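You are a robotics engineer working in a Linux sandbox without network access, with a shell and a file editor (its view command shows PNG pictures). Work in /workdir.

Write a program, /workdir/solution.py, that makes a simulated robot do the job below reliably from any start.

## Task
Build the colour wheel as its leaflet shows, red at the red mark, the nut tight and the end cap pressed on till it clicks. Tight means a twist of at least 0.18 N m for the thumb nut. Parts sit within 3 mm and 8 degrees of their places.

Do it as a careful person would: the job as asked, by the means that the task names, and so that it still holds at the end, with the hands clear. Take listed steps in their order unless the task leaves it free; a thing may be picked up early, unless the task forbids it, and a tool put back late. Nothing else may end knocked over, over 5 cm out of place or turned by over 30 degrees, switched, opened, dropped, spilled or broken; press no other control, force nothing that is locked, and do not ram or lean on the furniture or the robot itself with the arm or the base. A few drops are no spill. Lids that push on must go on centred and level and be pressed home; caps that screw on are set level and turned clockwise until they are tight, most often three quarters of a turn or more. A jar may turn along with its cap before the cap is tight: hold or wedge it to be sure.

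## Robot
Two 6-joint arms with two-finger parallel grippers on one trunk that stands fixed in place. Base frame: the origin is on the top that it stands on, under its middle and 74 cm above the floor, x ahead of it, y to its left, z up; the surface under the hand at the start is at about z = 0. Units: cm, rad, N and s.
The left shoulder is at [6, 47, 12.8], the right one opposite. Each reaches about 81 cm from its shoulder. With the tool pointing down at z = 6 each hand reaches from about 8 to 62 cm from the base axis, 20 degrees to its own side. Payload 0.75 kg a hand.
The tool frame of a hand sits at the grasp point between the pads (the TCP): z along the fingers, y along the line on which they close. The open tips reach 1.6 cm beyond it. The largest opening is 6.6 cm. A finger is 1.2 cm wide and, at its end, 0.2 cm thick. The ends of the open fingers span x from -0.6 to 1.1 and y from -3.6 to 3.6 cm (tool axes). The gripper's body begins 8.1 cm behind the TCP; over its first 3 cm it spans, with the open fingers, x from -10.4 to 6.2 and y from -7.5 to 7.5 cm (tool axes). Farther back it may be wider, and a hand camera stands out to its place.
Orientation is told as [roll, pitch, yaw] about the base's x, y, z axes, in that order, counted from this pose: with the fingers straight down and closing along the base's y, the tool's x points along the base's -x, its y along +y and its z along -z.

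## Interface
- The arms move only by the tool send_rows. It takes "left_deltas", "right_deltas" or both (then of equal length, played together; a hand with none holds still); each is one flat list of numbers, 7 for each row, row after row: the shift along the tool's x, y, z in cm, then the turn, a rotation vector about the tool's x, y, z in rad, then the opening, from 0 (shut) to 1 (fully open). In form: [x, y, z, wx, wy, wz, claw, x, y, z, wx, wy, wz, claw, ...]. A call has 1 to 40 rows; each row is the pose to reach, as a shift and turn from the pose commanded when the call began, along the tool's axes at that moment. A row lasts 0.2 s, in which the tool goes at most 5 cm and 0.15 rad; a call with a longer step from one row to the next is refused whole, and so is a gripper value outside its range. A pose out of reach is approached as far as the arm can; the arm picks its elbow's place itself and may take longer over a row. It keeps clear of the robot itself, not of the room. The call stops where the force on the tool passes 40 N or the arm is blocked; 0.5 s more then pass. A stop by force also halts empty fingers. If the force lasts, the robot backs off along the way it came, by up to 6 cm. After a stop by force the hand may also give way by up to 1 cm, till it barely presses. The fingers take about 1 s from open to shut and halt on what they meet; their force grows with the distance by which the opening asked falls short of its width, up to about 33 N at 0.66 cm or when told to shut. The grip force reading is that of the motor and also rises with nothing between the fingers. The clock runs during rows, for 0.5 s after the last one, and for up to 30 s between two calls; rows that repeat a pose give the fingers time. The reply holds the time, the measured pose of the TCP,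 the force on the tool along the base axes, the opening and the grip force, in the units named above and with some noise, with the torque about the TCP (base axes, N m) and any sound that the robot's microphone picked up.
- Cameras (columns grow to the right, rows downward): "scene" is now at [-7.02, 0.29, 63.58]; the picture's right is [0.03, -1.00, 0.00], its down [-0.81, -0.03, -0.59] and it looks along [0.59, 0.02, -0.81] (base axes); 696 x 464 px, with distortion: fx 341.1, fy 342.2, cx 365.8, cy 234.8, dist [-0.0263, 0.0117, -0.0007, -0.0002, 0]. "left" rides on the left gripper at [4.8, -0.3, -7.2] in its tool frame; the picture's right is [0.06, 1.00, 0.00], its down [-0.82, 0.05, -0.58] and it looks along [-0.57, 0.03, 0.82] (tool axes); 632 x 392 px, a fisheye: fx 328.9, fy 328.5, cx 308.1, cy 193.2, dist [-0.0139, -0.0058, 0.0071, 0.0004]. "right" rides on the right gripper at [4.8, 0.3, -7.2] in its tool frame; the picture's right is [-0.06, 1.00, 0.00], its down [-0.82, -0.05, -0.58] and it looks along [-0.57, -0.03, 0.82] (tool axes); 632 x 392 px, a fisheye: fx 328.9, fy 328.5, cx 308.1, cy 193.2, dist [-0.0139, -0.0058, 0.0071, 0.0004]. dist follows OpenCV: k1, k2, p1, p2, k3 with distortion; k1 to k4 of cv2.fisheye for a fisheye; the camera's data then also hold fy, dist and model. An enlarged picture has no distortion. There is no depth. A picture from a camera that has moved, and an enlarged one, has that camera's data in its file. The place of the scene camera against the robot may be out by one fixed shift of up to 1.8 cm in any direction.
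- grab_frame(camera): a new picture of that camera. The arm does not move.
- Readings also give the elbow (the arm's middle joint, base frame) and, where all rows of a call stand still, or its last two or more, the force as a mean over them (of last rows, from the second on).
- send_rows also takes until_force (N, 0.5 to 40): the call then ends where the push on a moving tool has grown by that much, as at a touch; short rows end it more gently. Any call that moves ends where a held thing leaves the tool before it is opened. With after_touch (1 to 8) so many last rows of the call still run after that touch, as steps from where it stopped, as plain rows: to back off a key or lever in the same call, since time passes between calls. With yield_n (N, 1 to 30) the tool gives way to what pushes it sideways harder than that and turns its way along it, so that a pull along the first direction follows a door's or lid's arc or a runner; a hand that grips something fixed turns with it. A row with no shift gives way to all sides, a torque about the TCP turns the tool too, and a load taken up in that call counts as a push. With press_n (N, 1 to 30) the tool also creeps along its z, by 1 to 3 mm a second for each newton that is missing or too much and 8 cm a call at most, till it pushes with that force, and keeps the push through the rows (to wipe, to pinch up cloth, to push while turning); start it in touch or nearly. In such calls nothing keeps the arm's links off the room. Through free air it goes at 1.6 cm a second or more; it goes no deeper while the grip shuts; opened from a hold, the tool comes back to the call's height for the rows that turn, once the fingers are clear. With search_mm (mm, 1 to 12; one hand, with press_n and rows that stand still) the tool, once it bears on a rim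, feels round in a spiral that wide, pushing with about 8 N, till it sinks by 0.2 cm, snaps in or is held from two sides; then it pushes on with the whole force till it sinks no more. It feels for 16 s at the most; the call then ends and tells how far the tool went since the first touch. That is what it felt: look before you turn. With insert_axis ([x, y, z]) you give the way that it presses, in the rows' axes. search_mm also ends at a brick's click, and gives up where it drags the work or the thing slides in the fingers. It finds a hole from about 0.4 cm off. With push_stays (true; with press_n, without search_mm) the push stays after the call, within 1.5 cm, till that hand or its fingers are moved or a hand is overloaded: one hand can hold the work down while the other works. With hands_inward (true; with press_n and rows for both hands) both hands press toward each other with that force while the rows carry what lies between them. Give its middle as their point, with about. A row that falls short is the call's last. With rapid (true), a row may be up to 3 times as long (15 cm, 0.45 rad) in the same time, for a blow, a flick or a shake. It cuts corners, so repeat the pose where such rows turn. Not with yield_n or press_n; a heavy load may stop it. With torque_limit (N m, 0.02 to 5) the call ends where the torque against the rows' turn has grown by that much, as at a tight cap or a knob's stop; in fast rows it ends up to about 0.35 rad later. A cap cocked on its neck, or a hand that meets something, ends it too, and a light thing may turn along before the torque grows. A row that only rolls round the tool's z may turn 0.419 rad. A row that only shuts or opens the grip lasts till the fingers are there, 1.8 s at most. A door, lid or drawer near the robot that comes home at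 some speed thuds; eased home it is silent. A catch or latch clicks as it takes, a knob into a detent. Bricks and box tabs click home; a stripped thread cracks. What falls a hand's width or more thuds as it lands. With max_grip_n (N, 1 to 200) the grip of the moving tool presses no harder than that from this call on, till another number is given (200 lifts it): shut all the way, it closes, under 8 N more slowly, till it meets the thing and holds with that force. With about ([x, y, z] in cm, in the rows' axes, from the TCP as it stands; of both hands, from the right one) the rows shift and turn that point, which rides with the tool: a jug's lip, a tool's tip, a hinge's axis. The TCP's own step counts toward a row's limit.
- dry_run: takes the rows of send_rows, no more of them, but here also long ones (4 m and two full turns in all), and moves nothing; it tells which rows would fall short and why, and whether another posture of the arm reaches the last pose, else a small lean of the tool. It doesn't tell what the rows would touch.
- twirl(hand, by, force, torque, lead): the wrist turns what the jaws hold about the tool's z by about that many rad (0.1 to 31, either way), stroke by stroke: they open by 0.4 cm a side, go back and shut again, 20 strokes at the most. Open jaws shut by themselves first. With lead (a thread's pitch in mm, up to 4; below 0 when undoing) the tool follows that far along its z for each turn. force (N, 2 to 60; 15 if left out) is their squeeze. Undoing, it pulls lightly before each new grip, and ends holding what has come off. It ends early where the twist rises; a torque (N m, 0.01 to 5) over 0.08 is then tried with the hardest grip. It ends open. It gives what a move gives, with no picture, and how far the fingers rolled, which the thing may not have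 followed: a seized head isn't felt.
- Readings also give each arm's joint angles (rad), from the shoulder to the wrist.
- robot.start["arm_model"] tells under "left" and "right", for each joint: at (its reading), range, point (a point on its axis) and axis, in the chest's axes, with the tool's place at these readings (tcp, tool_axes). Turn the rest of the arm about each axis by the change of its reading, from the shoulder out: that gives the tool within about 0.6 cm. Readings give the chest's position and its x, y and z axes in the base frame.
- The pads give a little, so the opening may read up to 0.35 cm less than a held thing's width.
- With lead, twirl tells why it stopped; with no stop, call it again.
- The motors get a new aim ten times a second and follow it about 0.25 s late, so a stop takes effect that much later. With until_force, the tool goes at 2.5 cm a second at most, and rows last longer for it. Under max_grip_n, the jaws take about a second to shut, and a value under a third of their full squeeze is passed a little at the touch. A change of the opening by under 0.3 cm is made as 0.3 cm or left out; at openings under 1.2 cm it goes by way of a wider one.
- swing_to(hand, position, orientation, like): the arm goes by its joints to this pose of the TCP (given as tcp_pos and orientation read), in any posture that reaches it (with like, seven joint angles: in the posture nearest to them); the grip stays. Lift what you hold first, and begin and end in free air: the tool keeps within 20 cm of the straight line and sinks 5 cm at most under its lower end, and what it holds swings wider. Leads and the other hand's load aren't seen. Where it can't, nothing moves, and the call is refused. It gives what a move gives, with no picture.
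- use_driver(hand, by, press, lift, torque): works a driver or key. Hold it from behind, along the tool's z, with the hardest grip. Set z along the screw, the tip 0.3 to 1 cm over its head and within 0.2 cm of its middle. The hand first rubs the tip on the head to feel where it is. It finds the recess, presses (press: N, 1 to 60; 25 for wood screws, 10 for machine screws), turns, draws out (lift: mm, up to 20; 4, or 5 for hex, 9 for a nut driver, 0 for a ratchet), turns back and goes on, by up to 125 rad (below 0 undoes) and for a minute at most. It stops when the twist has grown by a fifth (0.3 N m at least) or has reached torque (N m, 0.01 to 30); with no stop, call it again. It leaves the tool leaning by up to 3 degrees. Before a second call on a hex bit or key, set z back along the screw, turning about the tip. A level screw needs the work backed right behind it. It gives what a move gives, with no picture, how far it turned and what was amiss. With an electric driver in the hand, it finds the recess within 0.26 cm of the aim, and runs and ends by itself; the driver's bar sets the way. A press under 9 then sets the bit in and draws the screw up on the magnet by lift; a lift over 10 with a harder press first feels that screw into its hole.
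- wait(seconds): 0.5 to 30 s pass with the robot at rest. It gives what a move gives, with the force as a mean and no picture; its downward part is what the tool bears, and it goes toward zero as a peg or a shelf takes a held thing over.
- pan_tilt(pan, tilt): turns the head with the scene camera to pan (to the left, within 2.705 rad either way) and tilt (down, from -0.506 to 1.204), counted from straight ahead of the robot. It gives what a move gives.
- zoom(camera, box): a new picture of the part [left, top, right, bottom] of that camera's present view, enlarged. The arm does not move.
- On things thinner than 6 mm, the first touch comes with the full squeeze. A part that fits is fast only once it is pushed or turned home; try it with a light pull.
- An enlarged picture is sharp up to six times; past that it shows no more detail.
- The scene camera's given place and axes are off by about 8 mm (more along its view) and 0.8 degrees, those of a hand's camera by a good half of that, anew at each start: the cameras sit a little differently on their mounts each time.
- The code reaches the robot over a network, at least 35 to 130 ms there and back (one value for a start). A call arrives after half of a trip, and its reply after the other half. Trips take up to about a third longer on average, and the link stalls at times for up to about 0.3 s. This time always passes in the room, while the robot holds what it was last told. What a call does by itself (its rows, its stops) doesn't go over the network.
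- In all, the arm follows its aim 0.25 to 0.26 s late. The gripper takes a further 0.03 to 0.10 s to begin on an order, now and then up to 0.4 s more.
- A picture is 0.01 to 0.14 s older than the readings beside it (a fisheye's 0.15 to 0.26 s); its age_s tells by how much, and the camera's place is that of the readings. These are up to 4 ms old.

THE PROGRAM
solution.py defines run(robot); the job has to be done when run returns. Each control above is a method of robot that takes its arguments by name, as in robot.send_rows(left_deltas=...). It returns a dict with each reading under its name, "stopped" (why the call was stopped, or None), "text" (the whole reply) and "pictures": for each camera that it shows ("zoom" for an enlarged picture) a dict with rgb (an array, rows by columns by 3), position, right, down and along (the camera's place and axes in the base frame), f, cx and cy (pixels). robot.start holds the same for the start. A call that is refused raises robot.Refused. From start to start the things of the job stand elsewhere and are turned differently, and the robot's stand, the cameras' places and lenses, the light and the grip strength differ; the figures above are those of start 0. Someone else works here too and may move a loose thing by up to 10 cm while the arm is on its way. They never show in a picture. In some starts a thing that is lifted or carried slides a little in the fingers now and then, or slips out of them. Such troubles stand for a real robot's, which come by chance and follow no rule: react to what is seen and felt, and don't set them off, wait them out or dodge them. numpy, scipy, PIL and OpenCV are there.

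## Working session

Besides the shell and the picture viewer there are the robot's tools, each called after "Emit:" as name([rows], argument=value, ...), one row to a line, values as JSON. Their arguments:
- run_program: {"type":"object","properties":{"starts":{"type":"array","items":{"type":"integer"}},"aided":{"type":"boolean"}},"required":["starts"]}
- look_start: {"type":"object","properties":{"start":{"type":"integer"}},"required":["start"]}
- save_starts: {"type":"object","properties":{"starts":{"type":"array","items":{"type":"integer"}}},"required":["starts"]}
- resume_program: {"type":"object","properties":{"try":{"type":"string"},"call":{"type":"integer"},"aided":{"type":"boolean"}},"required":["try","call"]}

Start 0 reads:
t: 0.0
left_tcp_pos: [38.04, 63.99, 20.92]
left_orientation: [-0.01, 0.025, 0.005]
left_ft_force: [-0.1, -0.3, 0.2]
left_wrist_torque: [-0.02, 0.03, 0.02]
left_width: 6.59
left_grip_force: 0.0
left_joint angles: [-0.485, 0.031, 0.0, 1.597, -0.002, 1.541, -0.482]
left_elbow: [12.1, 50.2, 42.6]
right_tcp_pos: [31.65, -27.37, 29.11]
right_orientation: [-0.012, 0.016, 0.002]
right_ft_force: [0.3, -0.1, 0.5]
right_wrist_torque: [-0.02, 0.01, 0.0]
right_width: 6.59
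right_grip_force: 0.1
right_joint angles: [0.653, -0.089, 0.0, 1.464, 0.0, 1.787, 0.651]
right_elbow: [8.6, -45.0, 43.21]
chest position: [-0.01, -0.0, 12.79]
chest axes: [[1.0, 0.0004, 0.0], [-0.0004, 1.0, 0.0], [0.0, 0.0, 1.0]]
head pan, tilt: [0.033, 0.942]
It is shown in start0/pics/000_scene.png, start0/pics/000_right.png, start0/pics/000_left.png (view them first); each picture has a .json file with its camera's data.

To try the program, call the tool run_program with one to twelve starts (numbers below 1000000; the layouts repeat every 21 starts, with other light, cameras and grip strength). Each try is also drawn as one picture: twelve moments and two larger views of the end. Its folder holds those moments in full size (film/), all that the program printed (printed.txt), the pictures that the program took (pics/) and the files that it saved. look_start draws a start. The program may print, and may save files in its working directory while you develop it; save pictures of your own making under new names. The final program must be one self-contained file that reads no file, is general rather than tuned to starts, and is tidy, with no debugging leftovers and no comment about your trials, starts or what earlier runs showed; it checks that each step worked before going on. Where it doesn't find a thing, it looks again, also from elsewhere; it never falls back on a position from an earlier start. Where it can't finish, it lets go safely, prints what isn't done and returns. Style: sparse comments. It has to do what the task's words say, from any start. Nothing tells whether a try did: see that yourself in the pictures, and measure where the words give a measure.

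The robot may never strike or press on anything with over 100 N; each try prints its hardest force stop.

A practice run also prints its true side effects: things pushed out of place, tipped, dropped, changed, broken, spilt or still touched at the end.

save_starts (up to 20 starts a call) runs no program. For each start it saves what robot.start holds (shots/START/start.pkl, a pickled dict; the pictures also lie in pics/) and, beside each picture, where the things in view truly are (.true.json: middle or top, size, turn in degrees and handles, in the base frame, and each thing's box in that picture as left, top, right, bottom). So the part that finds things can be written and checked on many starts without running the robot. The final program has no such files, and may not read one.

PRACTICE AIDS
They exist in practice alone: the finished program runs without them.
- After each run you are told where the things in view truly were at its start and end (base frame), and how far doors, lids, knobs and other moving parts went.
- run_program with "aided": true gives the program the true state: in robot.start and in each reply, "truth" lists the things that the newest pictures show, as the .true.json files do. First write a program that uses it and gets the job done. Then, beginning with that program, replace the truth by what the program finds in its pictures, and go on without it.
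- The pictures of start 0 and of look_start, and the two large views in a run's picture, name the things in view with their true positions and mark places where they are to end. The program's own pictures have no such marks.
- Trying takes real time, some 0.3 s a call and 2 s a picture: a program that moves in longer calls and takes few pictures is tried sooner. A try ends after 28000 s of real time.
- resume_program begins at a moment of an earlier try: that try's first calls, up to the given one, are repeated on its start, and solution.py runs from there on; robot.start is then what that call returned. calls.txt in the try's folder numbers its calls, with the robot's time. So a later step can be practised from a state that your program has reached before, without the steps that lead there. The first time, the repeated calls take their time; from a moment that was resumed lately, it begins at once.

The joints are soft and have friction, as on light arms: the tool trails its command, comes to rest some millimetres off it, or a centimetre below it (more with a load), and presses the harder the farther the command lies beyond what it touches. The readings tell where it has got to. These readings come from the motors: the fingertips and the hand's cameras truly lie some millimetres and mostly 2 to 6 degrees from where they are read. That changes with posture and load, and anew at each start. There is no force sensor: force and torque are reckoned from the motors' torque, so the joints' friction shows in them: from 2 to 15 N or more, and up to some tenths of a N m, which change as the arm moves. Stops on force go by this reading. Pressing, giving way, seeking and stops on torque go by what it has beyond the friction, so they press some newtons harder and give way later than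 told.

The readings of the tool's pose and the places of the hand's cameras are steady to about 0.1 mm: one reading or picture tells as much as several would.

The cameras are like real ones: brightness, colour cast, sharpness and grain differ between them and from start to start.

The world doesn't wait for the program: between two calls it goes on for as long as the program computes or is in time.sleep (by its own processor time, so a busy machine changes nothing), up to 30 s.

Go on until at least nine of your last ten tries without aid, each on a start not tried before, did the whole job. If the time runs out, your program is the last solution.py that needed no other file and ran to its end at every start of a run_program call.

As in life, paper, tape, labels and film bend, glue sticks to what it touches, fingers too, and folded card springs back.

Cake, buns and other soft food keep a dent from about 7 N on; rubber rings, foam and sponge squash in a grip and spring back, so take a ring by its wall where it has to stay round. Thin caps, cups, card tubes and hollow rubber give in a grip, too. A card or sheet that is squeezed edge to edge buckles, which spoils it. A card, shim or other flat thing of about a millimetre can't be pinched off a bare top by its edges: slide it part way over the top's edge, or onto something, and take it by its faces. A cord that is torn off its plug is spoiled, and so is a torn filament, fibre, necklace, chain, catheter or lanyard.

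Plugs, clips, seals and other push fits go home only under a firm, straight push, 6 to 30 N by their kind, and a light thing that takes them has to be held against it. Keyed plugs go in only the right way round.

```bash
cd /workdir; ls -laR . | head -50; cat start0/pics/*.json; nproc; free -g; python3 -V
```

```text
.:
total 16
drwxr-xr-x  4 agent agent 4096 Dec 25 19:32 .
drwxr-xr-x 22 root  root  4096 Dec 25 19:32 ..
drwxr-xr-x  2 agent agent 4096 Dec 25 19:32 pics
drwxr-xr-x  3 agent agent 4096 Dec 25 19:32 start0

./pics:
total 8
drwxr-xr-x 2 agent agent 4096 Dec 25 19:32 .
drwxr-xr-x 4 agent agent 4096 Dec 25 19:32 ..

./start0:
total 12
drwxr-xr-x 3 agent agent 4096 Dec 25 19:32 .
drwxr-xr-x 4 agent agent 4096 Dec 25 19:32 ..
drwxr-xr-x 2 agent agent 4096 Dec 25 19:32 pics

./start0/pics:
total 1160
drwxr-xr-x 2 agent agent   4096 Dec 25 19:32 .
drwxr-xr-x 3 agent agent   4096 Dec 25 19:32 ..
-rw-r--r-- 1 agent agent    267 Jan  1  1970 000_left.json
-rw-r--r-- 1 agent agent 335635 Jan  1  1970 000_left.png
-rw-r--r-- 1 agent agent    274 Jan  1  1970 000_right.json
-rw-r--r-- 1 agent agent 371228 Jan  1  1970 000_right.png
-rw-r--r-- 1 agent agent    273 Jan  1  1970 000_scene.json
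-rw-r--r-- 1 agent agent 457250 Jan  1  1970 000_scene.png
{"position": [33.41, 63.8, 28.27], "right": [-0.0666, 0.9977, -0.01], "down": [0.83, 0.061, 0.5545], "along": [0.5539, 0.0287, -0.8322], "f": 328.9, "cx": 308.1, "cy": 193.2, "fy": 328.5, "dist": [-0.0139, -0.0058, 0.0071, 0.0004], "model": "fisheye", "age_s": 0.194}{"position": [27.11, -27.0, 36.27], "right": [0.0562, 0.9984, -0.0127], "down": [0.8258, -0.0393, 0.5626], "along": [0.5611, -0.0421, -0.8266], "f": 328.9, "cx": 308.1, "cy": 193.2, "fy": 328.5, "dist": [-0.0139, -0.0058, 0.0071, 0.0004], "model": "fisheye", "age_s": 0.199}{"position": [-7.02, 0.29, 63.58], "right": [0.0329, -0.9995, 0.0], "down": [-0.809, -0.0267, -0.5872], "along": [0.5869, 0.0193, -0.8094], "f": 341.1, "cx": 365.8, "cy": 234.8, "fy": 342.2, "dist": [-0.0263, 0.0117, -0.0007, -0.0002, 0], "model": "radial", "age_s": 0.024}2
               total        used        free      shared  buff/cache   available
Mem:               3           0           3           0           0           3
Swap:              0           0           0
Python 3.13.15
```

View /workdir/start0/pics/000_scene.png

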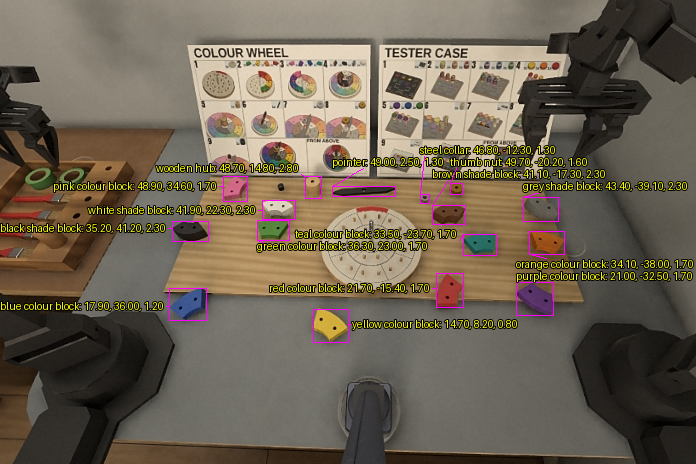

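View /workdir/start0/pics/000_right.png

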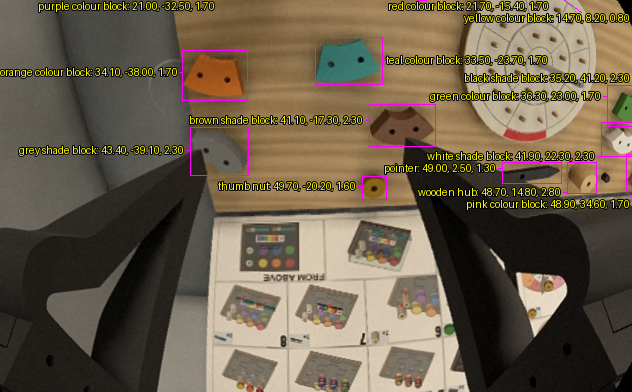

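View /workdir/start0/pics/000_left.png

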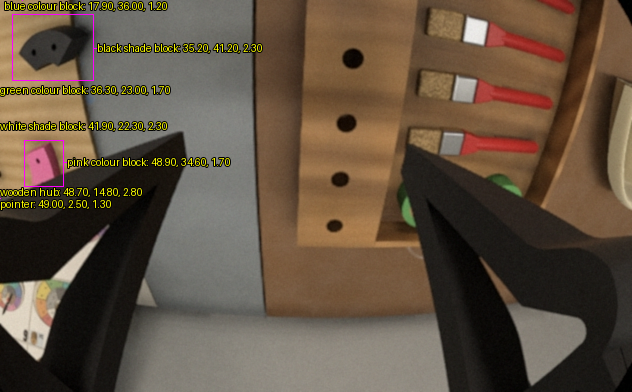

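```bash
cd /workdir; cat > solution.py <<'EOF'
import numpy as np, pickle
from PIL import Image
def run(robot):
    s = robot.start
    print({k:v for k,v in s.items() if k not in ('pictures',)})
    boxes = [[185,38,375,180],[186,58,284,102],[276,58,374,102],[186,98,284,140],[276,98,374,140],[186,135,284,180],[276,135,374,180],[312,195,432,290],[220,170,340,250],[400,170,500,240]]
    for i,b in enumerate(boxes):
        r = robot.zoom(camera="scene", box=b)
        p = r['pictures']['zoom']
        print({k:v for k,v in p.items() if k!='rgb'}, p['rgb'].shape)
        Image.fromarray(p['rgb']).save(f'z{i}.png')
    print({k:v for k,v in r.items() if k not in ('pictures',)})
EOF
```

```text
(no output)
```

Emit:
run_program(starts=[0], aided=true)

```text
start 0: the program ran to its end; ended at 3 s after 10 calls; force stops 0; side effects: none; picture: runs/001_start0/film.png
truly, at the start (base frame, cm): red colour block middle [21.7, -15.4, 1.7], turned -22.0 degrees; orange colour block middle [34.1, -38.0, 1.7], turned -107.0 degrees; yellow colour block middle [14.7, 8.2, 0.8], turned -122.0 degrees; green colour block middle [36.3, 23.0, 1.7], turned -90.0 degrees; teal colour block middle [33.5, -23.7, 1.7], turned -82.0 degrees; blue colour block middle [17.9, 36.0, 1.2], turned -56.0 degrees; purple colour block middle [21.0, -32.5, 1.7], turned 53.0 degrees; pink colour block middle [48.9, 34.6, 1.7], turned -9.0 degrees; white shade block middle [41.9, 22.3, 2.3], turned -96.0 degrees; grey shade block middle [43.4, -39.1, 2.3], turned 50.0 degrees; black shade block middle [35.2, 41.2, 2.3], turned 90.0 degrees; brown shade block middle [41.1, -17.3, 2.3], turned -84.0 degrees; wooden hub middle [48.7, 14.8, 2.8], turned -90.0 degrees;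 pointer middle [49.0, 2.5, 1.3], turned 96.0 degrees; steel collar middle [46.8, -12.3, 1.3], turned -180.0 degrees; thumb nut middle [49.7, -20.2, 1.6], turned -90.0 degrees
truly, at the end (base frame, cm): red colour block middle [21.7, -15.4, 1.7], turned -22.0 degrees; orange colour block middle [34.1, -38.0, 1.7], turned -107.0 degrees; yellow colour block middle [14.7, 8.2, 0.8], turned -122.0 degrees; green colour block middle [36.3, 23.0, 1.7], turned -90.0 degrees; teal colour block middle [33.5, -23.7, 1.7], turned -82.0 degrees; blue colour block middle [17.9, 36.0, 1.2], turned -56.0 degrees; purple colour block middle [21.0, -32.5, 1.7], turned 53.0 degrees; pink colour block middle [48.9, 34.6, 1.7], turned -9.0 degrees; white shade block middle [41.9, 22.3, 2.3], turned -96.0 degrees; grey shade block middle [43.4, -39.1, 2.3], turned 50.0 degrees; black shade block middle [35.2, 41.2, 2.3], turned 90.0 degrees; brown shade block middle [41.1, -17.3, 2.3], turned -84.0 degrees; wooden hub middle [48.7, 14.8, 2.8], turned -90.0 degrees; pointer middle [49.0, 2.5, 1.3], turned 96.0 degrees; steel collar middle [46.8, -12.3, 1.3], turned -180.0 degrees; thumb nut middle [49.7, -20.2, 1.6], turned -90.0 degrees
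right': array([ 0.0326, -0.9995,  0.    ]), 'down': array([-0.809 , -0.0263, -0.5872]), 'along': array([ 0.5869,  0.0191, -0.8094]), 'f': 2237.1, 'cx': -206.3, 'cy': 425.3, 'age_s': 0.047} (460, 696, 3)
{'stopped': None, 'text': '6.56 times; it has an f, cx and cy of its own', '6.56 times; it has an f, cx and cy of its own': '', 'truth': [{'name': 'red colour block', 'centre': [21.7, -15.4, 1.7], 'size': [7.1, 4.3, 1.5], 'yaw': -22.0, 'tilt': 0, 'foot_top_z': [0.9, 2.4]}, {'name': 'orange colour block', 'centre': [34.1, -38.0, 1.7], 'size': [7.1, 4.3, 1.5], 'yaw': -107.0, 'tilt': 0, 'foot_top_z': [0.9, 2.4]}, {'name': 'yellow colour block', 'centre': [14.7, 8.2, 0.8], 'size': [7.1, 4.3, 1.5], 'yaw': -122.0, 'tilt': 0, 'foot_top_z': [0.0, 1.5]}, {'name': 'green colour block', 'centre': [36.3, 23.0, 1.7], 'size': [7.1, 4.3, 1.5], 'yaw': -90.0, 'tilt': 0, 'foot_top_z': [0.9, 2.4]}, {'name': 'teal colour block', 'centre': [33.5, -23.7, 1.7], 'size': [7.1, 4.3, 1.5], 'yaw': -82.0, 'tilt': 0, 'foot_top_z': [0.9, 2.4]}, {'name': 'blue colour block', 'centre': [17.9, 36.0, 1.2], 'size': [7.1, 4.3, 1.5], 'yaw': -56.0, 'tilt': 10, 'foot_top_z': [-0.2, 2.7]}, {'name': 'purple colour block', 'centre': [21.0, -32.5, 1.7], 'size': [7.1, 4.3, 1.5], 'yaw': 53.0, 'tilt': 0, 'foot_top_z': [0.9, 2.4]}, {'name': 'pink colour block', 'centre': [48.9, 34.6, 1.7], 'size': [7.1, 4.3, 1.5], 'yaw': -9.0, 'tilt': 0, 'foot_top_z': [0.9, 2.4]}, {'name': 'white shade block', 'centre': [41.9, 22.3, 2.3], 'size': [7.4, 3.7, 2.7], 'yaw': -96.0, 'tilt': 0, 'foot_top_z': [0.9, 3.6]}, {'name': 'grey shade block', 'centre': [43.4, -39.1, 2.3], 'size': [7.4, 3.7, 2.7], 'yaw': 50.0, 'tilt': 0, 'foot_top_z': [0.9, 3.6]}, {'name': 'black shade block', 'centre': [35.2, 41.2, 2.3], 'size': [7.4, 3.7, 2.7], 'yaw':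 90.0, 'tilt': 0, 'foot_top_z': [0.9, 3.6]}, {'name': 'brown shade block', 'centre': [41.1, -17.3, 2.3], 'size': [7.4, 3.7, 2.7], 'yaw': -84.0, 'tilt': 0, 'foot_top_z': [0.9, 3.6]}, {'name': 'wooden hub', 'centre': [48.7, 14.8, 2.8], 'size': [3.5, 3.3, 3.8], 'yaw': -90.0, 'tilt': 0, 'foot_top_z': [0.9, 4.7]}, {'name': 'pointer', 'centre': [49.0, 2.5, 1.3], 'size': [15.6, 1.8, 0.8], 'yaw': 96.0, 'tilt': 0, 'foot_top_z': [0.9, 1.7]}, {'name': 'steel collar', 'centre': [46.8, -12.3, 1.3], 'size': [2.2, 2.1, 0.8], 'yaw': -180.0, 'tilt': 0, 'foot_top_z': [0.9, 1.7]}, {'name': 'thumb nut', 'centre': [49.7, -20.2, 1.6], 'size': [3.0, 3.0, 1.4], 'yaw': -90.0, 'tilt': 0, 'foot_top_z': [0.9, 2.3]}]}
```

Emit:
save_starts(starts=[0,1,2,3,4,5,6,7,8,9,10,11,12,13,14,15,16,17,18,19])

```text
shots/0: start.pkl, pics/000_scene.true.json, pics/000_right.true.json, pics/000_left.true.json
shots/1: start.pkl, pics/000_scene.true.json, pics/000_right.true.json, pics/000_left.true.json
shots/2: start.pkl, pics/000_scene.true.json, pics/000_right.true.json, pics/000_left.true.json
shots/3: start.pkl, pics/000_scene.true.json, pics/000_right.true.json, pics/000_left.true.json
shots/4: start.pkl, pics/000_scene.true.json, pics/000_right.true.json, pics/000_left.true.json
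shots/5: start.pkl, pics/000_scene.true.json, pics/000_right.true.json, pics/000_left.true.json
shots/6: start.pkl, pics/000_scene.true.json, pics/000_right.true.json, pics/000_left.true.json
shots/7: start.pkl, pics/000_scene.true.json, pics/000_right.true.json, pics/000_left.true.json
shots/8: start.pkl, pics/000_scene.true.json, pics/000_right.true.json, pics/000_left.true.json
shots/9: start.pkl, pics/000_scene.true.json, pics/000_right.true.json, pics/000_left.true.json
shots/10: start.pkl, pics/000_scene.true.json, pics/000_right.true.json, pics/000_left.true.json
shots/11: start.pkl, pics/000_scene.true.json, pics/000_right.true.json, pics/000_left.true.json
shots/12: start.pkl, pics/000_scene.true.json, pics/000_right.true.json, pics/000_left.true.json
shots/13: start.pkl, pics/000_scene.true.json, pics/000_right.true.json, pics/000_left.true.json
shots/14: start.pkl, pics/000_scene.true.json, pics/000_right.true.json, pics/000_left.true.json
shots/15: start.pkl, pics/000_scene.true.json, pics/000_right.true.json, pics/000_left.true.json
shots/16: start.pkl, pics/000_scene.true.json, pics/000_right.true.json, pics/000_left.true.json
shots/17: start.pkl, pics/000_scene.true.json, pics/000_right.true.json, pics/000_left.true.json
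shots/18: start.pkl, pics/000_scene.true.json, pics/000_right.true.json, pics/000_left.true.json
shots/19: start.pkl, pics/000_scene.true.json, pics/000_right.true.json, pics/000_left.true.json
```

```bash
cd /workdir; ls -R runs | head -60; cat runs/001_start0/printed.txt | cut -c1-3500 | head -3; cat shots/0/pics/000_scene.true.json; ls
```

```text
runs:
001_start0

runs/001_start0:
calls.txt
film
film.png
pics
printed.txt
solution.py
z0.png
z1.png
z2.png
z3.png
z4.png
z5.png
z6.png
z7.png
z8.png
z9.png

runs/001_start0/film:
00_0s.png
01_0s.png
02_0s.png
03_0s.png
04_0s.png
05_0s.png
06_3s.png
07_3s.png
08_3s.png
09_3s.png
10_3s.png
11_3s.png

runs/001_start0/pics:
000_left.json
000_left.png
000_right.json
000_right.png
000_scene.json
000_scene.png
001_zoom.json
001_zoom.png
002_zoom.json
002_zoom.png
003_zoom.json
003_zoom.png
004_zoom.json
004_zoom.png
005_zoom.json
005_zoom.png
006_zoom.json
006_zoom.png
007_zoom.json
007_zoom.png
008_zoom.json
008_zoom.png
009_zoom.json
009_zoom.png
{'stopped': None, 'text': 't: 0.0\nleft_tcp_pos: [38.04, 63.99, 20.92]\nleft_orientation: [-0.01, 0.025, 0.005]\nleft_ft_force: [-0.1, -0.3, 0.2]\nleft_wrist_torque: [-0.02, 0.03, 0.02]\nleft_width: 6.59\nleft_grip_force: 0.0\nleft_joint angles: [-0.485, 0.031, 0.0, 1.597, -0.002, 1.541, -0.482]\nleft_elbow: [12.1, 50.2, 42.6]\nright_tcp_pos: [31.65, -27.37, 29.11]\nright_orientation: [-0.012, 0.016, 0.002]\nright_ft_force: [0.3, -0.1, 0.5]\nright_wrist_torque: [-0.02, 0.01, 0.0]\nright_width: 6.59\nright_grip_force: 0.1\nright_joint angles: [0.653, -0.089, 0.0, 1.464, 0.0, 1.787, 0.651]\nright_elbow: [8.6, -45.0, 43.21]\nchest position: [-0.01, -0.0, 12.79]\nchest axes: [[1.0, 0.0004, 0.0], [-0.0004, 1.0, 0.0], [0.0, 0.0, 1.0]]\nhead pan, tilt: [0.033, 0.942]', 't': 0.0, 'left_tcp_pos':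 [38.04, 63.99, 20.92], 'left_orientation': [-0.01, 0.025, 0.005], 'left_ft_force': [-0.1, -0.3, 0.2], 'left_wrist_torque': [-0.02, 0.03, 0.02], 'left_width': 6.59, 'left_grip_force': 0.0, 'left_joint angles': [-0.485, 0.031, 0.0, 1.597, -0.002, 1.541, -0.482], 'left_elbow': [12.1, 50.2, 42.6], 'right_tcp_pos': [31.65, -27.37, 29.11], 'right_orientation': [-0.012, 0.016, 0.002], 'right_ft_force': [0.3, -0.1, 0.5], 'right_wrist_torque': [-0.02, 0.01, 0.0], 'right_width': 6.59, 'right_grip_force': 0.1, 'right_joint angles': [0.653, -0.089, 0.0, 1.464, 0.0, 1.787, 0.651], 'right_elbow': [8.6, -45.0, 43.21], 'chest position': [-0.01, -0.0, 12.79], 'chest axes': [[1.0, 0.0004, 0.0], [-0.0004, 1.0, 0.0], [0.0, 0.0, 1.0]], 'head pan, tilt': [0.033, 0.942], 'truth': [{'name': 'red colour block', 'centre': [21.7, -15.4, 1.7], 'size': [7.1, 4.3, 1.5], 'yaw': -22.0, 'tilt': 0, 'foot_top_z': [0.9, 2.4]}, {'name': 'orange colour block', 'centre': [34.1, -38.0, 1.7], 'size': [7.1, 4.3, 1.5], 'yaw': -107.0, 'tilt': 0, 'foot_top_z': [0.9, 2.4]}, {'name': 'yellow colour block', 'centre': [14.7, 8.2, 0.8], 'size': [7.1, 4.3, 1.5], 'yaw': -122.0, 'tilt': 0, 'foot_top_z': [0.0, 1.5]}, {'name': 'green colour block', 'centre': [36.3, 23.0, 1.7], 'size': [7.1, 4.3, 1.5], 'yaw': -90.0, 'tilt': 0, 'foot_top_z': [0.9, 2.4]}, {'name': 'teal colour block', 'centre': [33.5, -23.7, 1.7], 'size': [7.1, 4.3, 1.5], 'yaw': -82.0, 'tilt': 0, 'foot_top_z': [0.9, 2.4]}, {'name': 'blue colour block', 'centre': [17.9, 36.0, 1.2], 'size': [7.1, 4.3, 1.5], 'yaw': -56.0, 'tilt': 10, 'foot_top_z': [-0.2, 2.7]}, {'name': 'purple colour block', 'centre': [21.0, -32.5, 1.7], 'size': [7.1, 4.3, 1.5], 'yaw': 53.0, 'tilt': 0, 'foot_top_z': [0.9, 2.4]}, {'name': 'pink colour block', 'centre': [48.9, 34.6, 1.7], 'size':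 [7.1, 4.3, 1.5], 'yaw': -9.0, 'tilt': 0, 'foot_top_z': [0.9, 2.4]}, {'name': 'white shade block', 'centre': [41.9, 22.3, 2.3], 'size': [7.4, 3.7, 2.7], 'yaw': -96.0, 'tilt': 0, 'foot_top_z': [0.9, 3.6]}, {'name': 'grey shade block', 'centre': [43.4, -39.1, 2.3], 'size': [7.4, 3.7, 2.7], 'yaw': 50.0, 'tilt': 0, 'foot_top_z': [0.9, 3.6]}, {'name': 'black shade block', 'centre': [35.2, 41.2, 2.3], 'size': [7.4, 3.7, 2.7], 'yaw': 90.0, 'tilt': 0, 'foot_top_z': [0.9, 3.6]}, {'name': 'brown shade block', 'centre': [41.1, -17.3, 2.3], 'size': [7.4, 3.7, 2.7], 'yaw': -84.0, 'tilt': 0, 'foot_top_z': [0.9, 3.6]}, {'name': 'wooden hub', 'centre': [48.7, 14.8, 2.8], 'size': [3.5, 3.3, 3.8], 'yaw': -90.0, 'tilt': 0, 'foot_top_z': [0.9, 4.7]}, {'name': 'pointer', 'centre': [49.0, 2.5, 1.3], 'size': [15.6, 1.8, 0.8], 'yaw': 96.0, 'tilt': 0, 'foot_top_z': [0.9, 1.7]}, {'name': 'steel collar', 'centre': [
{'position': array([-7.02,  0.29, 63.58]), 'right': array([ 0.0325, -0.9995,  0.    ]), 'down': array([-0.809 , -0.0263, -0.5872]), 'along': array([ 0.5869,  0.0191, -0.8094]), 'f': 1093.2, 'cx': 625.8, 'cy': 634.8, 'age_s': 0.047} (460, 696, 3)
{'position': array([-7.02,  0.29, 63.58]), 'right': array([ 0.0325, -0.9995,  0.    ]), 'down': array([-0.809 , -0.0263, -0.5872]), 'along': array([ 0.5869,  0.0191, -0.8094]), 'f': 2386.1, 'cx': 1270.2, 'cy': 1317.0, 'age_s': 0.046} (460, 696, 3)
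{"time_s": 0.0, "things": [{"name": "red colour block", "centre": [21.7, -15.4, 1.7], "size": [7.1, 4.3, 1.5], "yaw": -22.0, "tilt": 0, "foot_top_z": [0.9, 2.4], "box": [436, 273, 463, 307]}, {"name": "orange colour block", "centre": [34.1, -38.0, 1.7], "size": [7.1, 4.3, 1.5], "yaw": -107.0, "tilt": 0, "foot_top_z": [0.9, 2.4], "box": [529, 231, 564, 254]}, {"name": "yellow colour block", "centre": [14.7, 8.2, 0.8], "size": [7.1, 4.3, 1.5], "yaw": -122.0, "tilt": 0, "foot_top_z": [0.0, 1.5], "box": [313, 309, 348, 342]}, {"name": "green colour block", "centre": [36.3, 23.0, 1.7], "size": [7.1, 4.3, 1.5], "yaw": -90.0, "tilt": 0, "foot_top_z": [0.9, 2.4], "box": [257, 220, 289, 240]}, {"name": "teal colour block", "centre": [33.5, -23.7, 1.7], "size": [7.1, 4.3, 1.5], "yaw": -82.0, "tilt": 0, "foot_top_z": [0.9, 2.4], "box": [463, 234, 496, 255]}, {"name": "blue colour block", "centre": [17.9, 36.0, 1.2], "size": [7.1, 4.3, 1.5], "yaw": -56.0, "tilt": 10, "foot_top_z": [-0.2, 2.7], "box": [169, 288, 206, 320]}, {"name": "purple colour block", "centre": [21.0, -32.5, 1.7], "size": [7.1, 4.3, 1.5], "yaw": 53.0, "tilt": 0, "foot_top_z": [0.9, 2.4], "box": [516, 282, 553, 315]}, {"name": "pink colour block", "centre": [48.9, 34.6, 1.7], "size": [7.1, 4.3, 1.5], "yaw": -9.0, "tilt": 0, "foot_top_z": [0.9, 2.4], "box": [223, 176, 247, 201]}, {"name": "white shade block", "centre": [41.9, 22.3, 2.3], "size": [7.4, 3.7, 2.7], "yaw": -96.0, "tilt": 0, "foot_top_z": [0.9, 3.6], "box": [262, 200, 295, 219]}, {"name": "grey shade block", "centre": [43.4, -39.1, 2.3], "size": [7.4, 3.7, 2.7], "yaw": 50.0, "tilt": 0, "foot_top_z": [0.9, 3.6], "box": [523, 197, 558, 221]}, {"name": "black shade block", "centre": [35.2, 41.2, 2.3], "size": [7.4, 3.7, 2.7], "yaw": 90.0, "tilt": 0, "foot_top_z":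 [0.9, 3.6], "box": [172, 221, 208, 241]}, {"name": "brown shade block", "centre": [41.1, -17.3, 2.3], "size": [7.4, 3.7, 2.7], "yaw": -84.0, "tilt": 0, "foot_top_z": [0.9, 3.6], "box": [432, 205, 465, 224]}, {"name": "wooden hub", "centre": [48.7, 14.8, 2.8], "size": [3.5, 3.3, 3.8], "yaw": -90.0, "tilt": 0, "foot_top_z": [0.9, 4.7], "box": [305, 176, 321, 198]}, {"name": "pointer", "centre": [49.0, 2.5, 1.3], "size": [15.6, 1.8, 0.8], "yaw": 96.0, "tilt": 0, "foot_top_z": [0.9, 1.7], "box": [332, 186, 395, 196]}, {"name": "steel collar", "centre": [46.8, -12.3, 1.3], "size": [2.2, 2.1, 0.8], "yaw": -180.0, "tilt": 0, "foot_top_z": [0.9, 1.7], "box": [420, 194, 429, 203]}, {"name": "thumb nut", "centre": [49.7, -20.2, 1.6], "size": [3.0, 3.0, 1.4], "yaw": -90.0, "tilt": 0, "foot_top_z": [0.9, 2.3], "box": [450, 183, 462, 194]}]}pics
runs
shots
solution.py
start0
```

View /workdir/runs/001_start0/film.png

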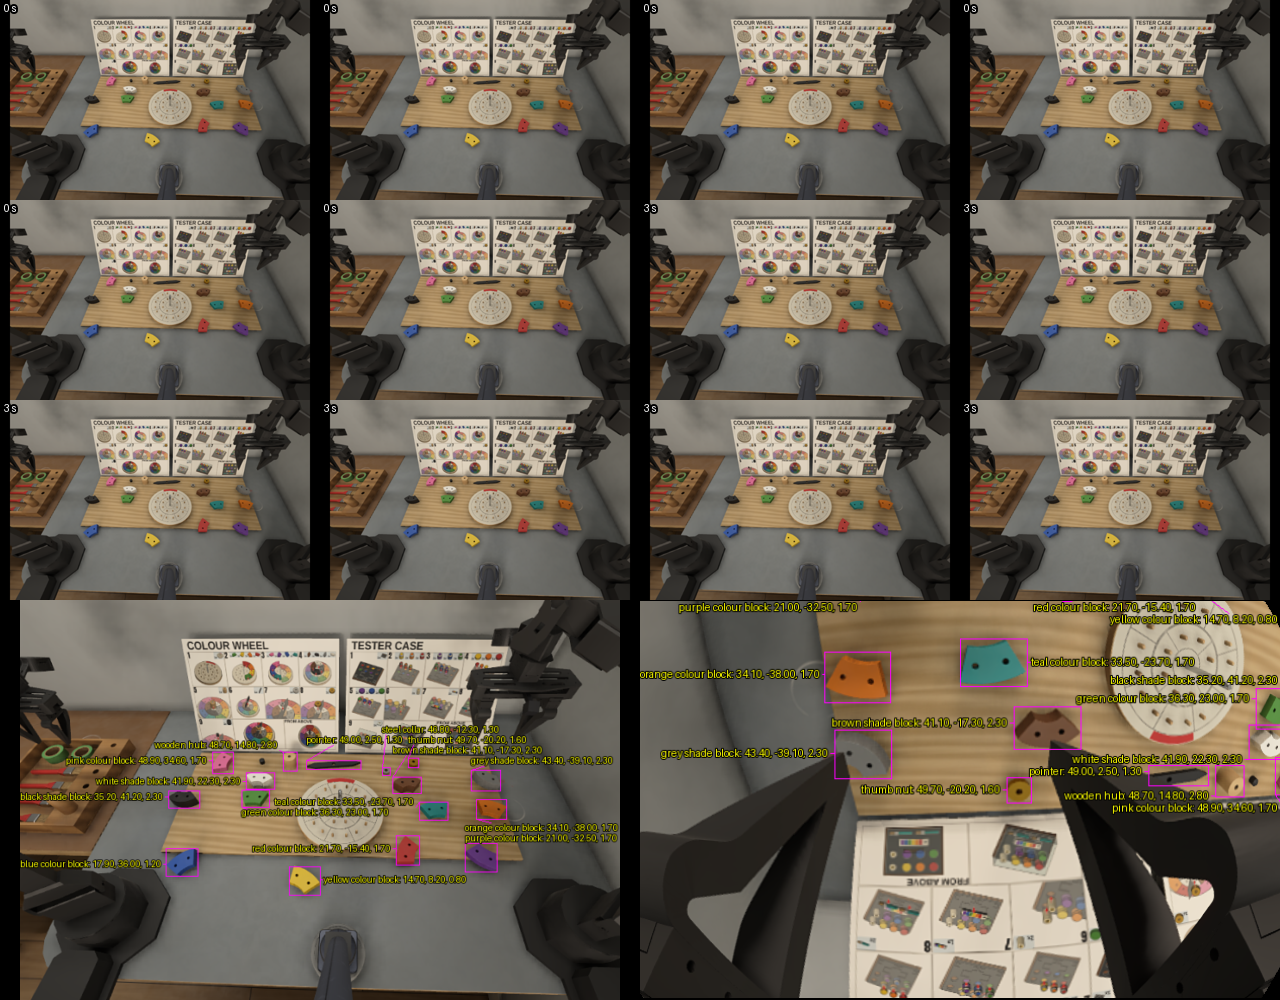

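```bash
cd /workdir/runs/001_start0; python3 -c "
from PIL import Image
ims=[Image.open(f'z{i}.png') for i in range(1,7)]
W,H=ims[0].size
o=Image.new('RGB',(2*W,3*H))
for i,im in enumerate(ims): o.paste(im,((i%2)*W,(i//2)*H))
o.save('/tmp/leaf.png')
"
```

```text
(no output)
```

View /workdir/runs/001_start0/z0.png

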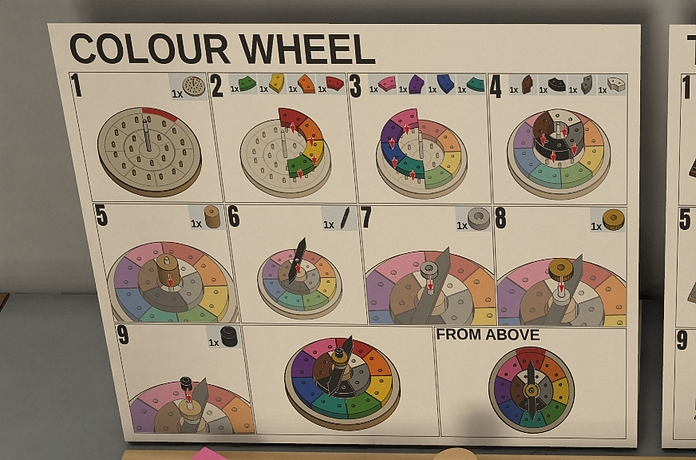

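View /tmp/leaf.png

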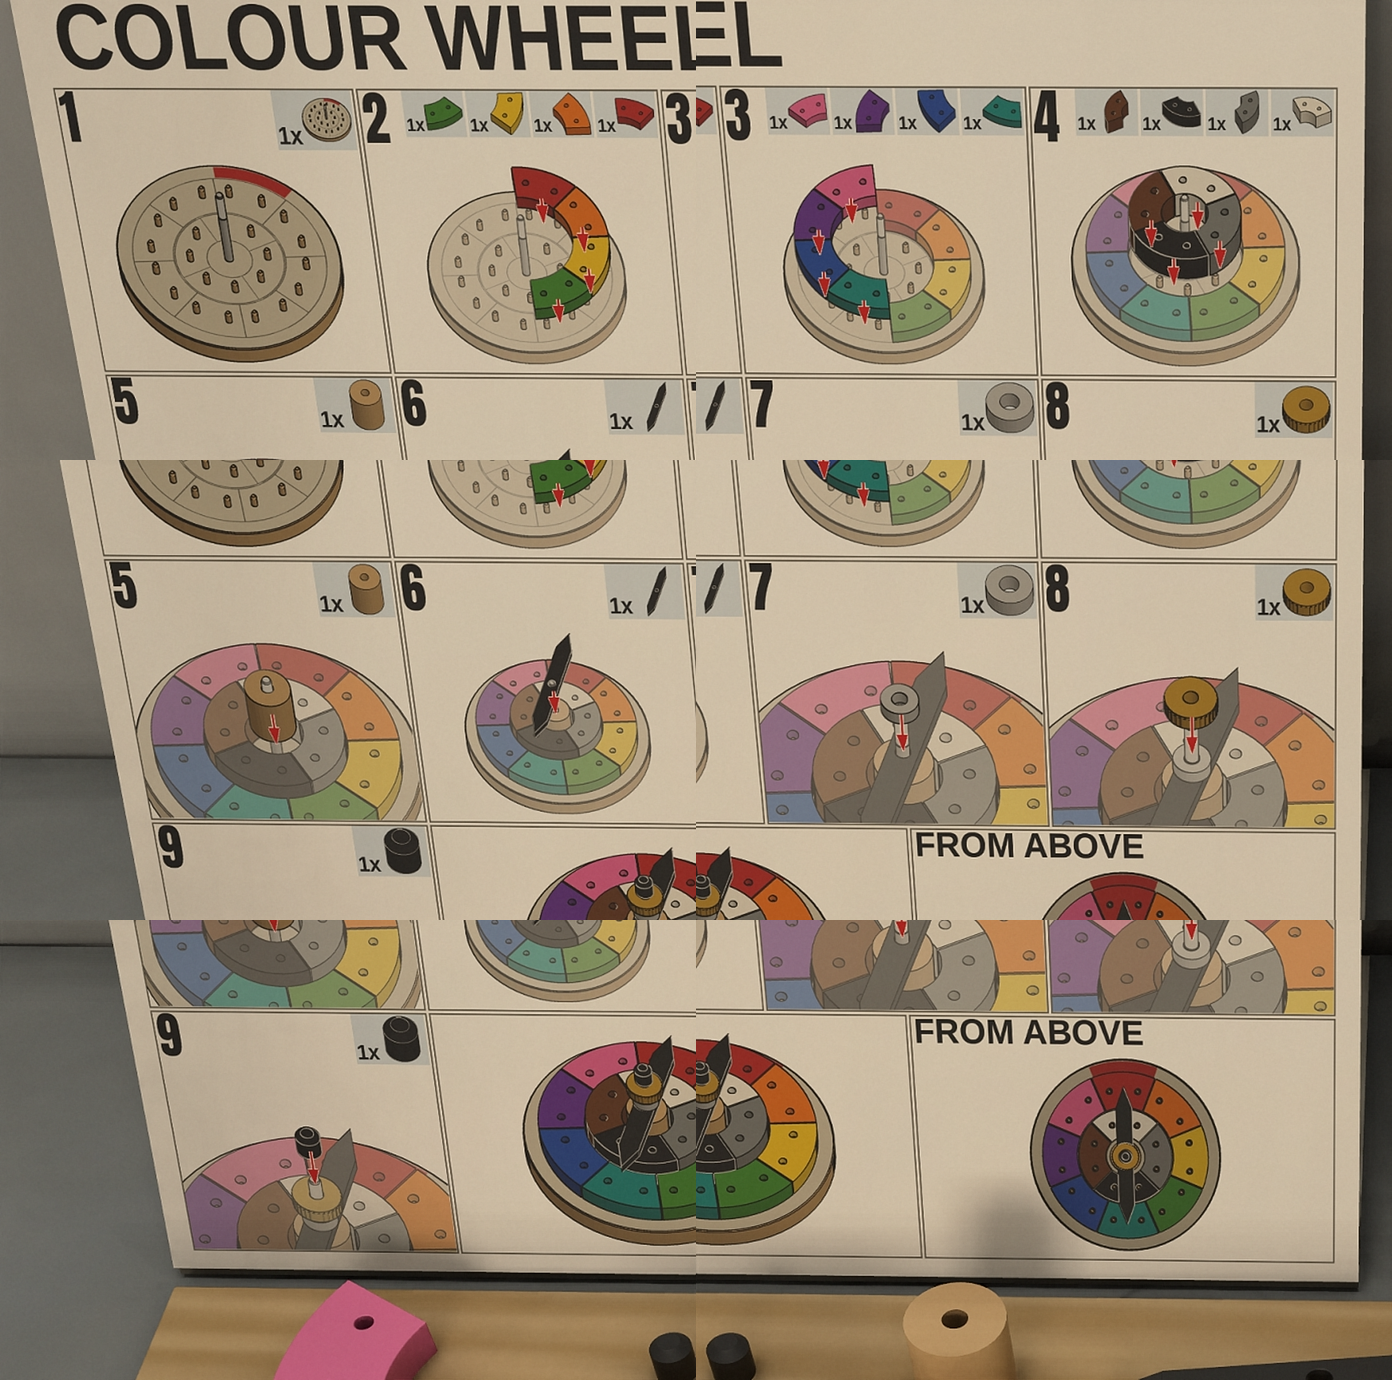

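View /workdir/runs/001_start0/z7.png

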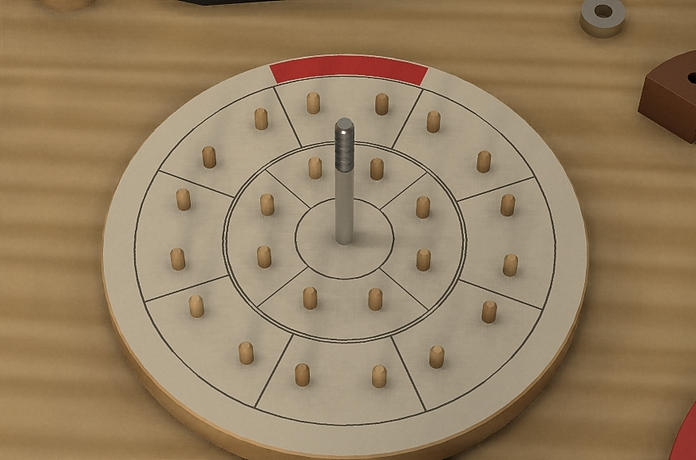

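View /workdir/runs/001_start0/z8.png

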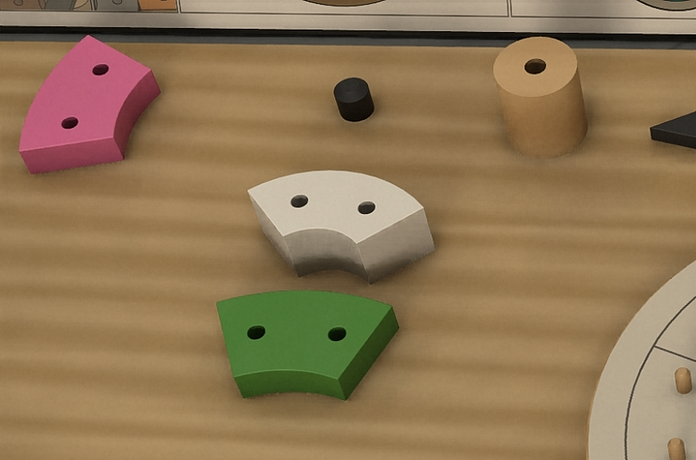

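View /workdir/runs/001_start0/z9.png

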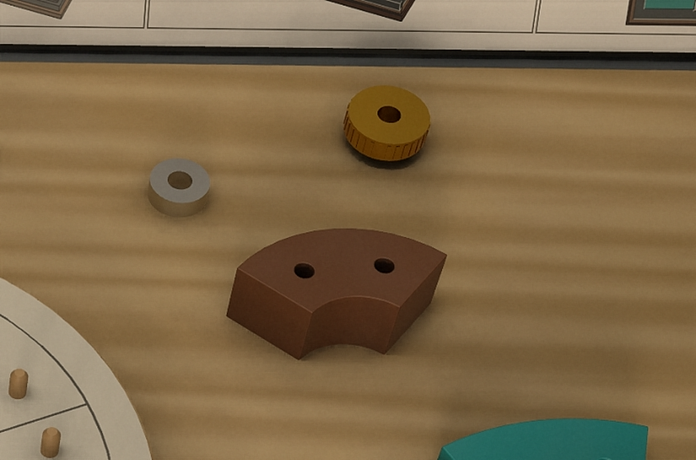

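```bash
cd /workdir; ls shots/1 shots/1/pics; python3 -c "
from PIL import Image, ImageDraw
import pickle
for k in range(4):
    o=Image.new('RGB',(2*696,3*464))
    for j in range(6):
        s=k*6+j
        if s>19: break
        d=pickle.load(open(f'shots/{s}/start.pkl','rb'))
        im=Image.fromarray(d['pictures']['scene']['rgb'])
        ImageDraw.Draw(im).text((5,5),str(s),fill=(255,0,0))
        o.paste(im,((j%2)*696,(j//2)*464))
    o.save(f'/tmp/m{k}.png')
for s in range(20):
    d=pickle.load(open(f'shots/{s}/start.pkl','rb'))
    print(s,d['left_tcp_pos'],d['right_tcp_pos'],d['left_orientation'],d['right_orientation'],d['head pan, tilt'],d['pictures']['scene']['position'],d['chest position'],d['pictures']['scene']['rgb'].shape, d['pictures']['left']['rgb'].shape)
print(d.keys()); print(d['arm_model'])
"
```

```text
shots/1:
pics
start.pkl

shots/1/pics:
000_left.json
000_left.png
000_left.true.json
000_right.json
000_right.png
000_right.true.json
000_scene.json
000_scene.png
000_scene.true.json
0 [38.04, 63.99, 20.92] [31.65, -27.37, 29.11] [-0.01, 0.025, 0.005] [-0.012, 0.016, 0.002] [0.033, 0.942] [-7.02  0.29 63.58] [-0.01, -0.0, 12.79] (464, 696, 3) (392, 632, 3)
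1 [28.67, 1.74, 21.99] [29.85, -32.74, 31.78] [0.023, 0.012, -0.009] [-0.009, 0.016, 0.002] [0.087, 1.176] [-9.17  0.59 61.72] [0.01, -0.02, 12.82] (464, 696, 3) (392, 632, 3)
2 [28.69, 1.9, 22.01] [31.71, -27.34, 31.44] [0.021, 0.012, -0.007] [-0.012, 0.014, 0.005] [-0.105, 1.035] [-7.85 -0.86 62.79] [0.0, -0.0, 12.81] (464, 696, 3) (392, 632, 3)
3 [28.8, 0.32, 21.98] [30.77, -28.41, 28.74] [0.021, 0.01, -0.007] [-0.012, 0.014, 0.002] [-0.019, 1.091] [-8.32 -0.15 62.35] [0.01, 0.0, 12.81] (464, 696, 3) (392, 632, 3)
4 [33.86, 9.73, 22.09] [29.38, -19.72, 29.83] [0.018, 0.014, -0.005] [-0.014, 0.014, 0.005] [0.068, 1.009] [-7.58  0.58 63.01] [0.01, -0.01, 12.8] (464, 696, 3) (392, 632, 3)
5 [39.44, 46.89, 20.18] [28.11, -30.99, 34.96] [0.002, 0.021, -0.011] [-0.009, 0.016, 0.004] [0.14, 1.026] [-7.8   1.15 62.87] [-0.01, 0.01, 12.8] (464, 696, 3) (392, 632, 3)
6 [35.1, 3.54, 21.98] [26.9, -22.99, 32.77] [0.019, 0.014, -0.007] [-0.014, 0.012, 0.005] [-0.061, 1.112] [-8.52 -0.46 62.19] [-0.0, -0.01, 12.79] (464, 696, 3) (392, 632, 3)
7 [28.69, 1.6, 22.06] [30.47, -34.48, 35.15] [0.019, 0.011, -0.007] [-0.007, 0.014, 0.0] [-0.007, 0.99] [-7.41 -0.07 63.17] [0.02, 0.0, 12.79] (464, 696, 3) (392, 632, 3)
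8 [39.56, 46.89, 26.27] [40.01, -36.8, 26.91] [0.0, 0.017, -0.005] [-0.007, 0.019, 0.001] [0.056, 1.089] [-8.31  0.43 62.35] [0.01, -0.0, 12.79] (464, 696, 3) (392, 632, 3)
9 [34.49, 7.16, 22.11] [29.28, -19.92, 29.67] [0.017, 0.014, -0.007] [-0.012, 0.012, 0.005] [0.017, 0.972] [-7.26  0.15 63.32] [0.01, -0.01, 12.8] (464, 696, 3) (392, 632, 3)
10 [39.49, 47.13, 20.2] [31.05, -28.13, 32.3] [-0.001, 0.019, -0.002] [-0.012, 0.014, 0.001] [0.049, 1.098] [-8.38  0.37 62.29] [0.02, -0.01, 12.81] (464, 696, 3) (392, 632, 3)
11 [28.77, 1.2, 22.0] [30.2, -28.99, 30.46] [0.021, 0.011, -0.005] [-0.01, 0.014, 0.004] [0.024, 0.995] [-7.45  0.21 63.13] [0.02, -0.01, 12.79] (464, 696, 3) (392, 632, 3)
12 [39.43, 46.83, 20.21] [30.47, -28.7, 31.42] [0.002, 0.019, -0.002] [-0.01, 0.012, 0.005] [-0.009, 1.136] [-8.75 -0.07 62.01] [0.0, -0.0, 12.8] (464, 696, 3) (392, 632, 3)
13 [34.85, 5.36, 22.02] [31.57, -27.52, 31.8] [0.02, 0.014, -0.007] [-0.012, 0.014, 0.005] [-0.068, 1.042] [-7.88 -0.56 62.73] [0.01, -0.0, 12.8] (464, 696, 3) (392, 632, 3)
14 [39.61, 47.12, 26.73] [36.45, -40.74, 27.49] [-0.002, 0.019, -0.002] [-0.005, 0.017, 0.0] [0.01, 1.096] [-8.36  0.08 62.3 ] [-0.0, 0.01, 12.8] (464, 696, 3) (392, 632, 3)
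15 [28.74, 0.93, 21.96] [32.44, -36.14, 31.26] [0.021, 0.011, -0.007] [-0.007, 0.016, 0.0] [-0.188, 1.136] [-8.88 -1.36 62.  ] [-0.0, 0.01, 12.79] (464, 696, 3) (392, 632, 3)
16 [37.88, 64.32, 20.97] [36.27, -34.07, 22.33] [-0.01, 0.024, 0.005] [-0.009, 0.016, 0.003] [0.072, 1.147] [-8.85  0.51 61.94] [-0.01, -0.02, 12.79] (464, 696, 3) (392, 632, 3)
17 [35.13, 3.24, 22.34] [38.36, -30.48, 25.91] [0.01, 0.007, -0.007] [-0.009, 0.017, 0.003] [0.042, 0.942] [-7.03  0.38 63.58] [0.01, -0.0, 12.8] (464, 696, 3) (392, 632, 3)
18 [28.7, 2.15, 22.07] [31.52, -27.59, 28.23] [0.02, 0.012, -0.007] [-0.012, 0.014, 0.002] [-0.195, 1.124] [-8.76 -1.42 62.1 ] [-0.0, 0.01, 12.79] (464, 696, 3) (392, 632, 3)
19 [28.62, 2.26, 22.02] [33.93, -24.4, 25.53] [0.021, 0.012, -0.009] [-0.012, 0.016, -0.002] [0.017, 1.112] [-8.52  0.13 62.19] [-0.02, 0.0, 12.79] (464, 696, 3) (392, 632, 3)
dict_keys(['stopped', 'text', 't', 'left_tcp_pos', 'left_orientation', 'left_ft_force', 'left_wrist_torque', 'left_width', 'left_grip_force', 'left_joint angles', 'left_elbow', 'right_tcp_pos', 'right_orientation', 'right_ft_force', 'right_wrist_torque', 'right_width', 'right_grip_force', 'right_joint angles', 'right_elbow', 'chest position', 'chest axes', 'head pan, tilt', 'pictures', 'arm_model'])
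{'left': {'at': [1.10183, 0.58765, 0.0, 0.73042, 0.00175, 1.84848, 1.09327], 'range': [[-3.05433, 3.05433], [-1.81514, 1.22173], [0.0, 0.0], [0.03491, 3.10669], [-3.05433, 3.05433], [-1.8326, 2.19911], [-3.05433, 3.05433]], 'point': [[6.0, 47.0, -4.8], [6.0, 47.0, 0.0], [6.0, 47.0, 0.0], [15.76, 27.74, 21.67], [24.51, 10.47, 26.67], [28.89, 1.83, 29.16], [28.75, 2.06, 18.69]], 'axis': [[0.0, 0.0, -1.0], [0.892, 0.452, 0.0], [0.0, 0.0, 0.0], [0.892, 0.452, 0.0], [-0.4376, 0.8637, -0.2499], [0.8922, 0.4516, -0.0017], [0.0129, -0.0216, 0.9997]], 'slides': [False, False, False, False, False, False, False], 'tcp': [28.64, 2.26, 9.2], 'tool_axes': [[-0.9999, 0.0081, 0.0123], [0.0083, 0.9997, 0.0215], [-0.0121, 0.0216, -0.9997]]}, 'right': {'at': [0.67998, 0.01693, 0.0, 1.46067, 0.0007, 1.68459, 0.68015], 'range': [[-3.05433, 3.05433], [-1.81514, 1.22173], [0.0, 0.0], [0.03491, 3.10669], [-3.05433, 3.05433], [-1.8326, 2.19911], [-3.05433, 3.05433]], 'point': [[6.0, -47.0, -4.8], [6.0, -47.0, 0.0], [6.0, -47.0, 0.0], [11.02, -42.94, 29.9], [26.51, -30.42, 31.76], [34.25, -24.16, 32.69], [34.08, -24.29, 22.22]], 'axis': [[0.0, 0.0, 1.0], [-0.6288, 0.7776, 0.0], [0.0, 0.0, 0.0], [-0.6288, 0.7776, 0.0], [0.7742, 0.626, 0.0931], [-0.6288, 0.7775, 0.0008], [-0.0165, -0.0123, -0.9998]], 'slides': [False, False, False, False, False, False, False], 'tcp': [33.93, -24.4, 12.72], 'tool_axes': [[-0.9999, 0.001, 0.0157], [0.0008, 0.9999, -0.0124], [-0.0157, -0.0123, -0.9998]]}}
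```

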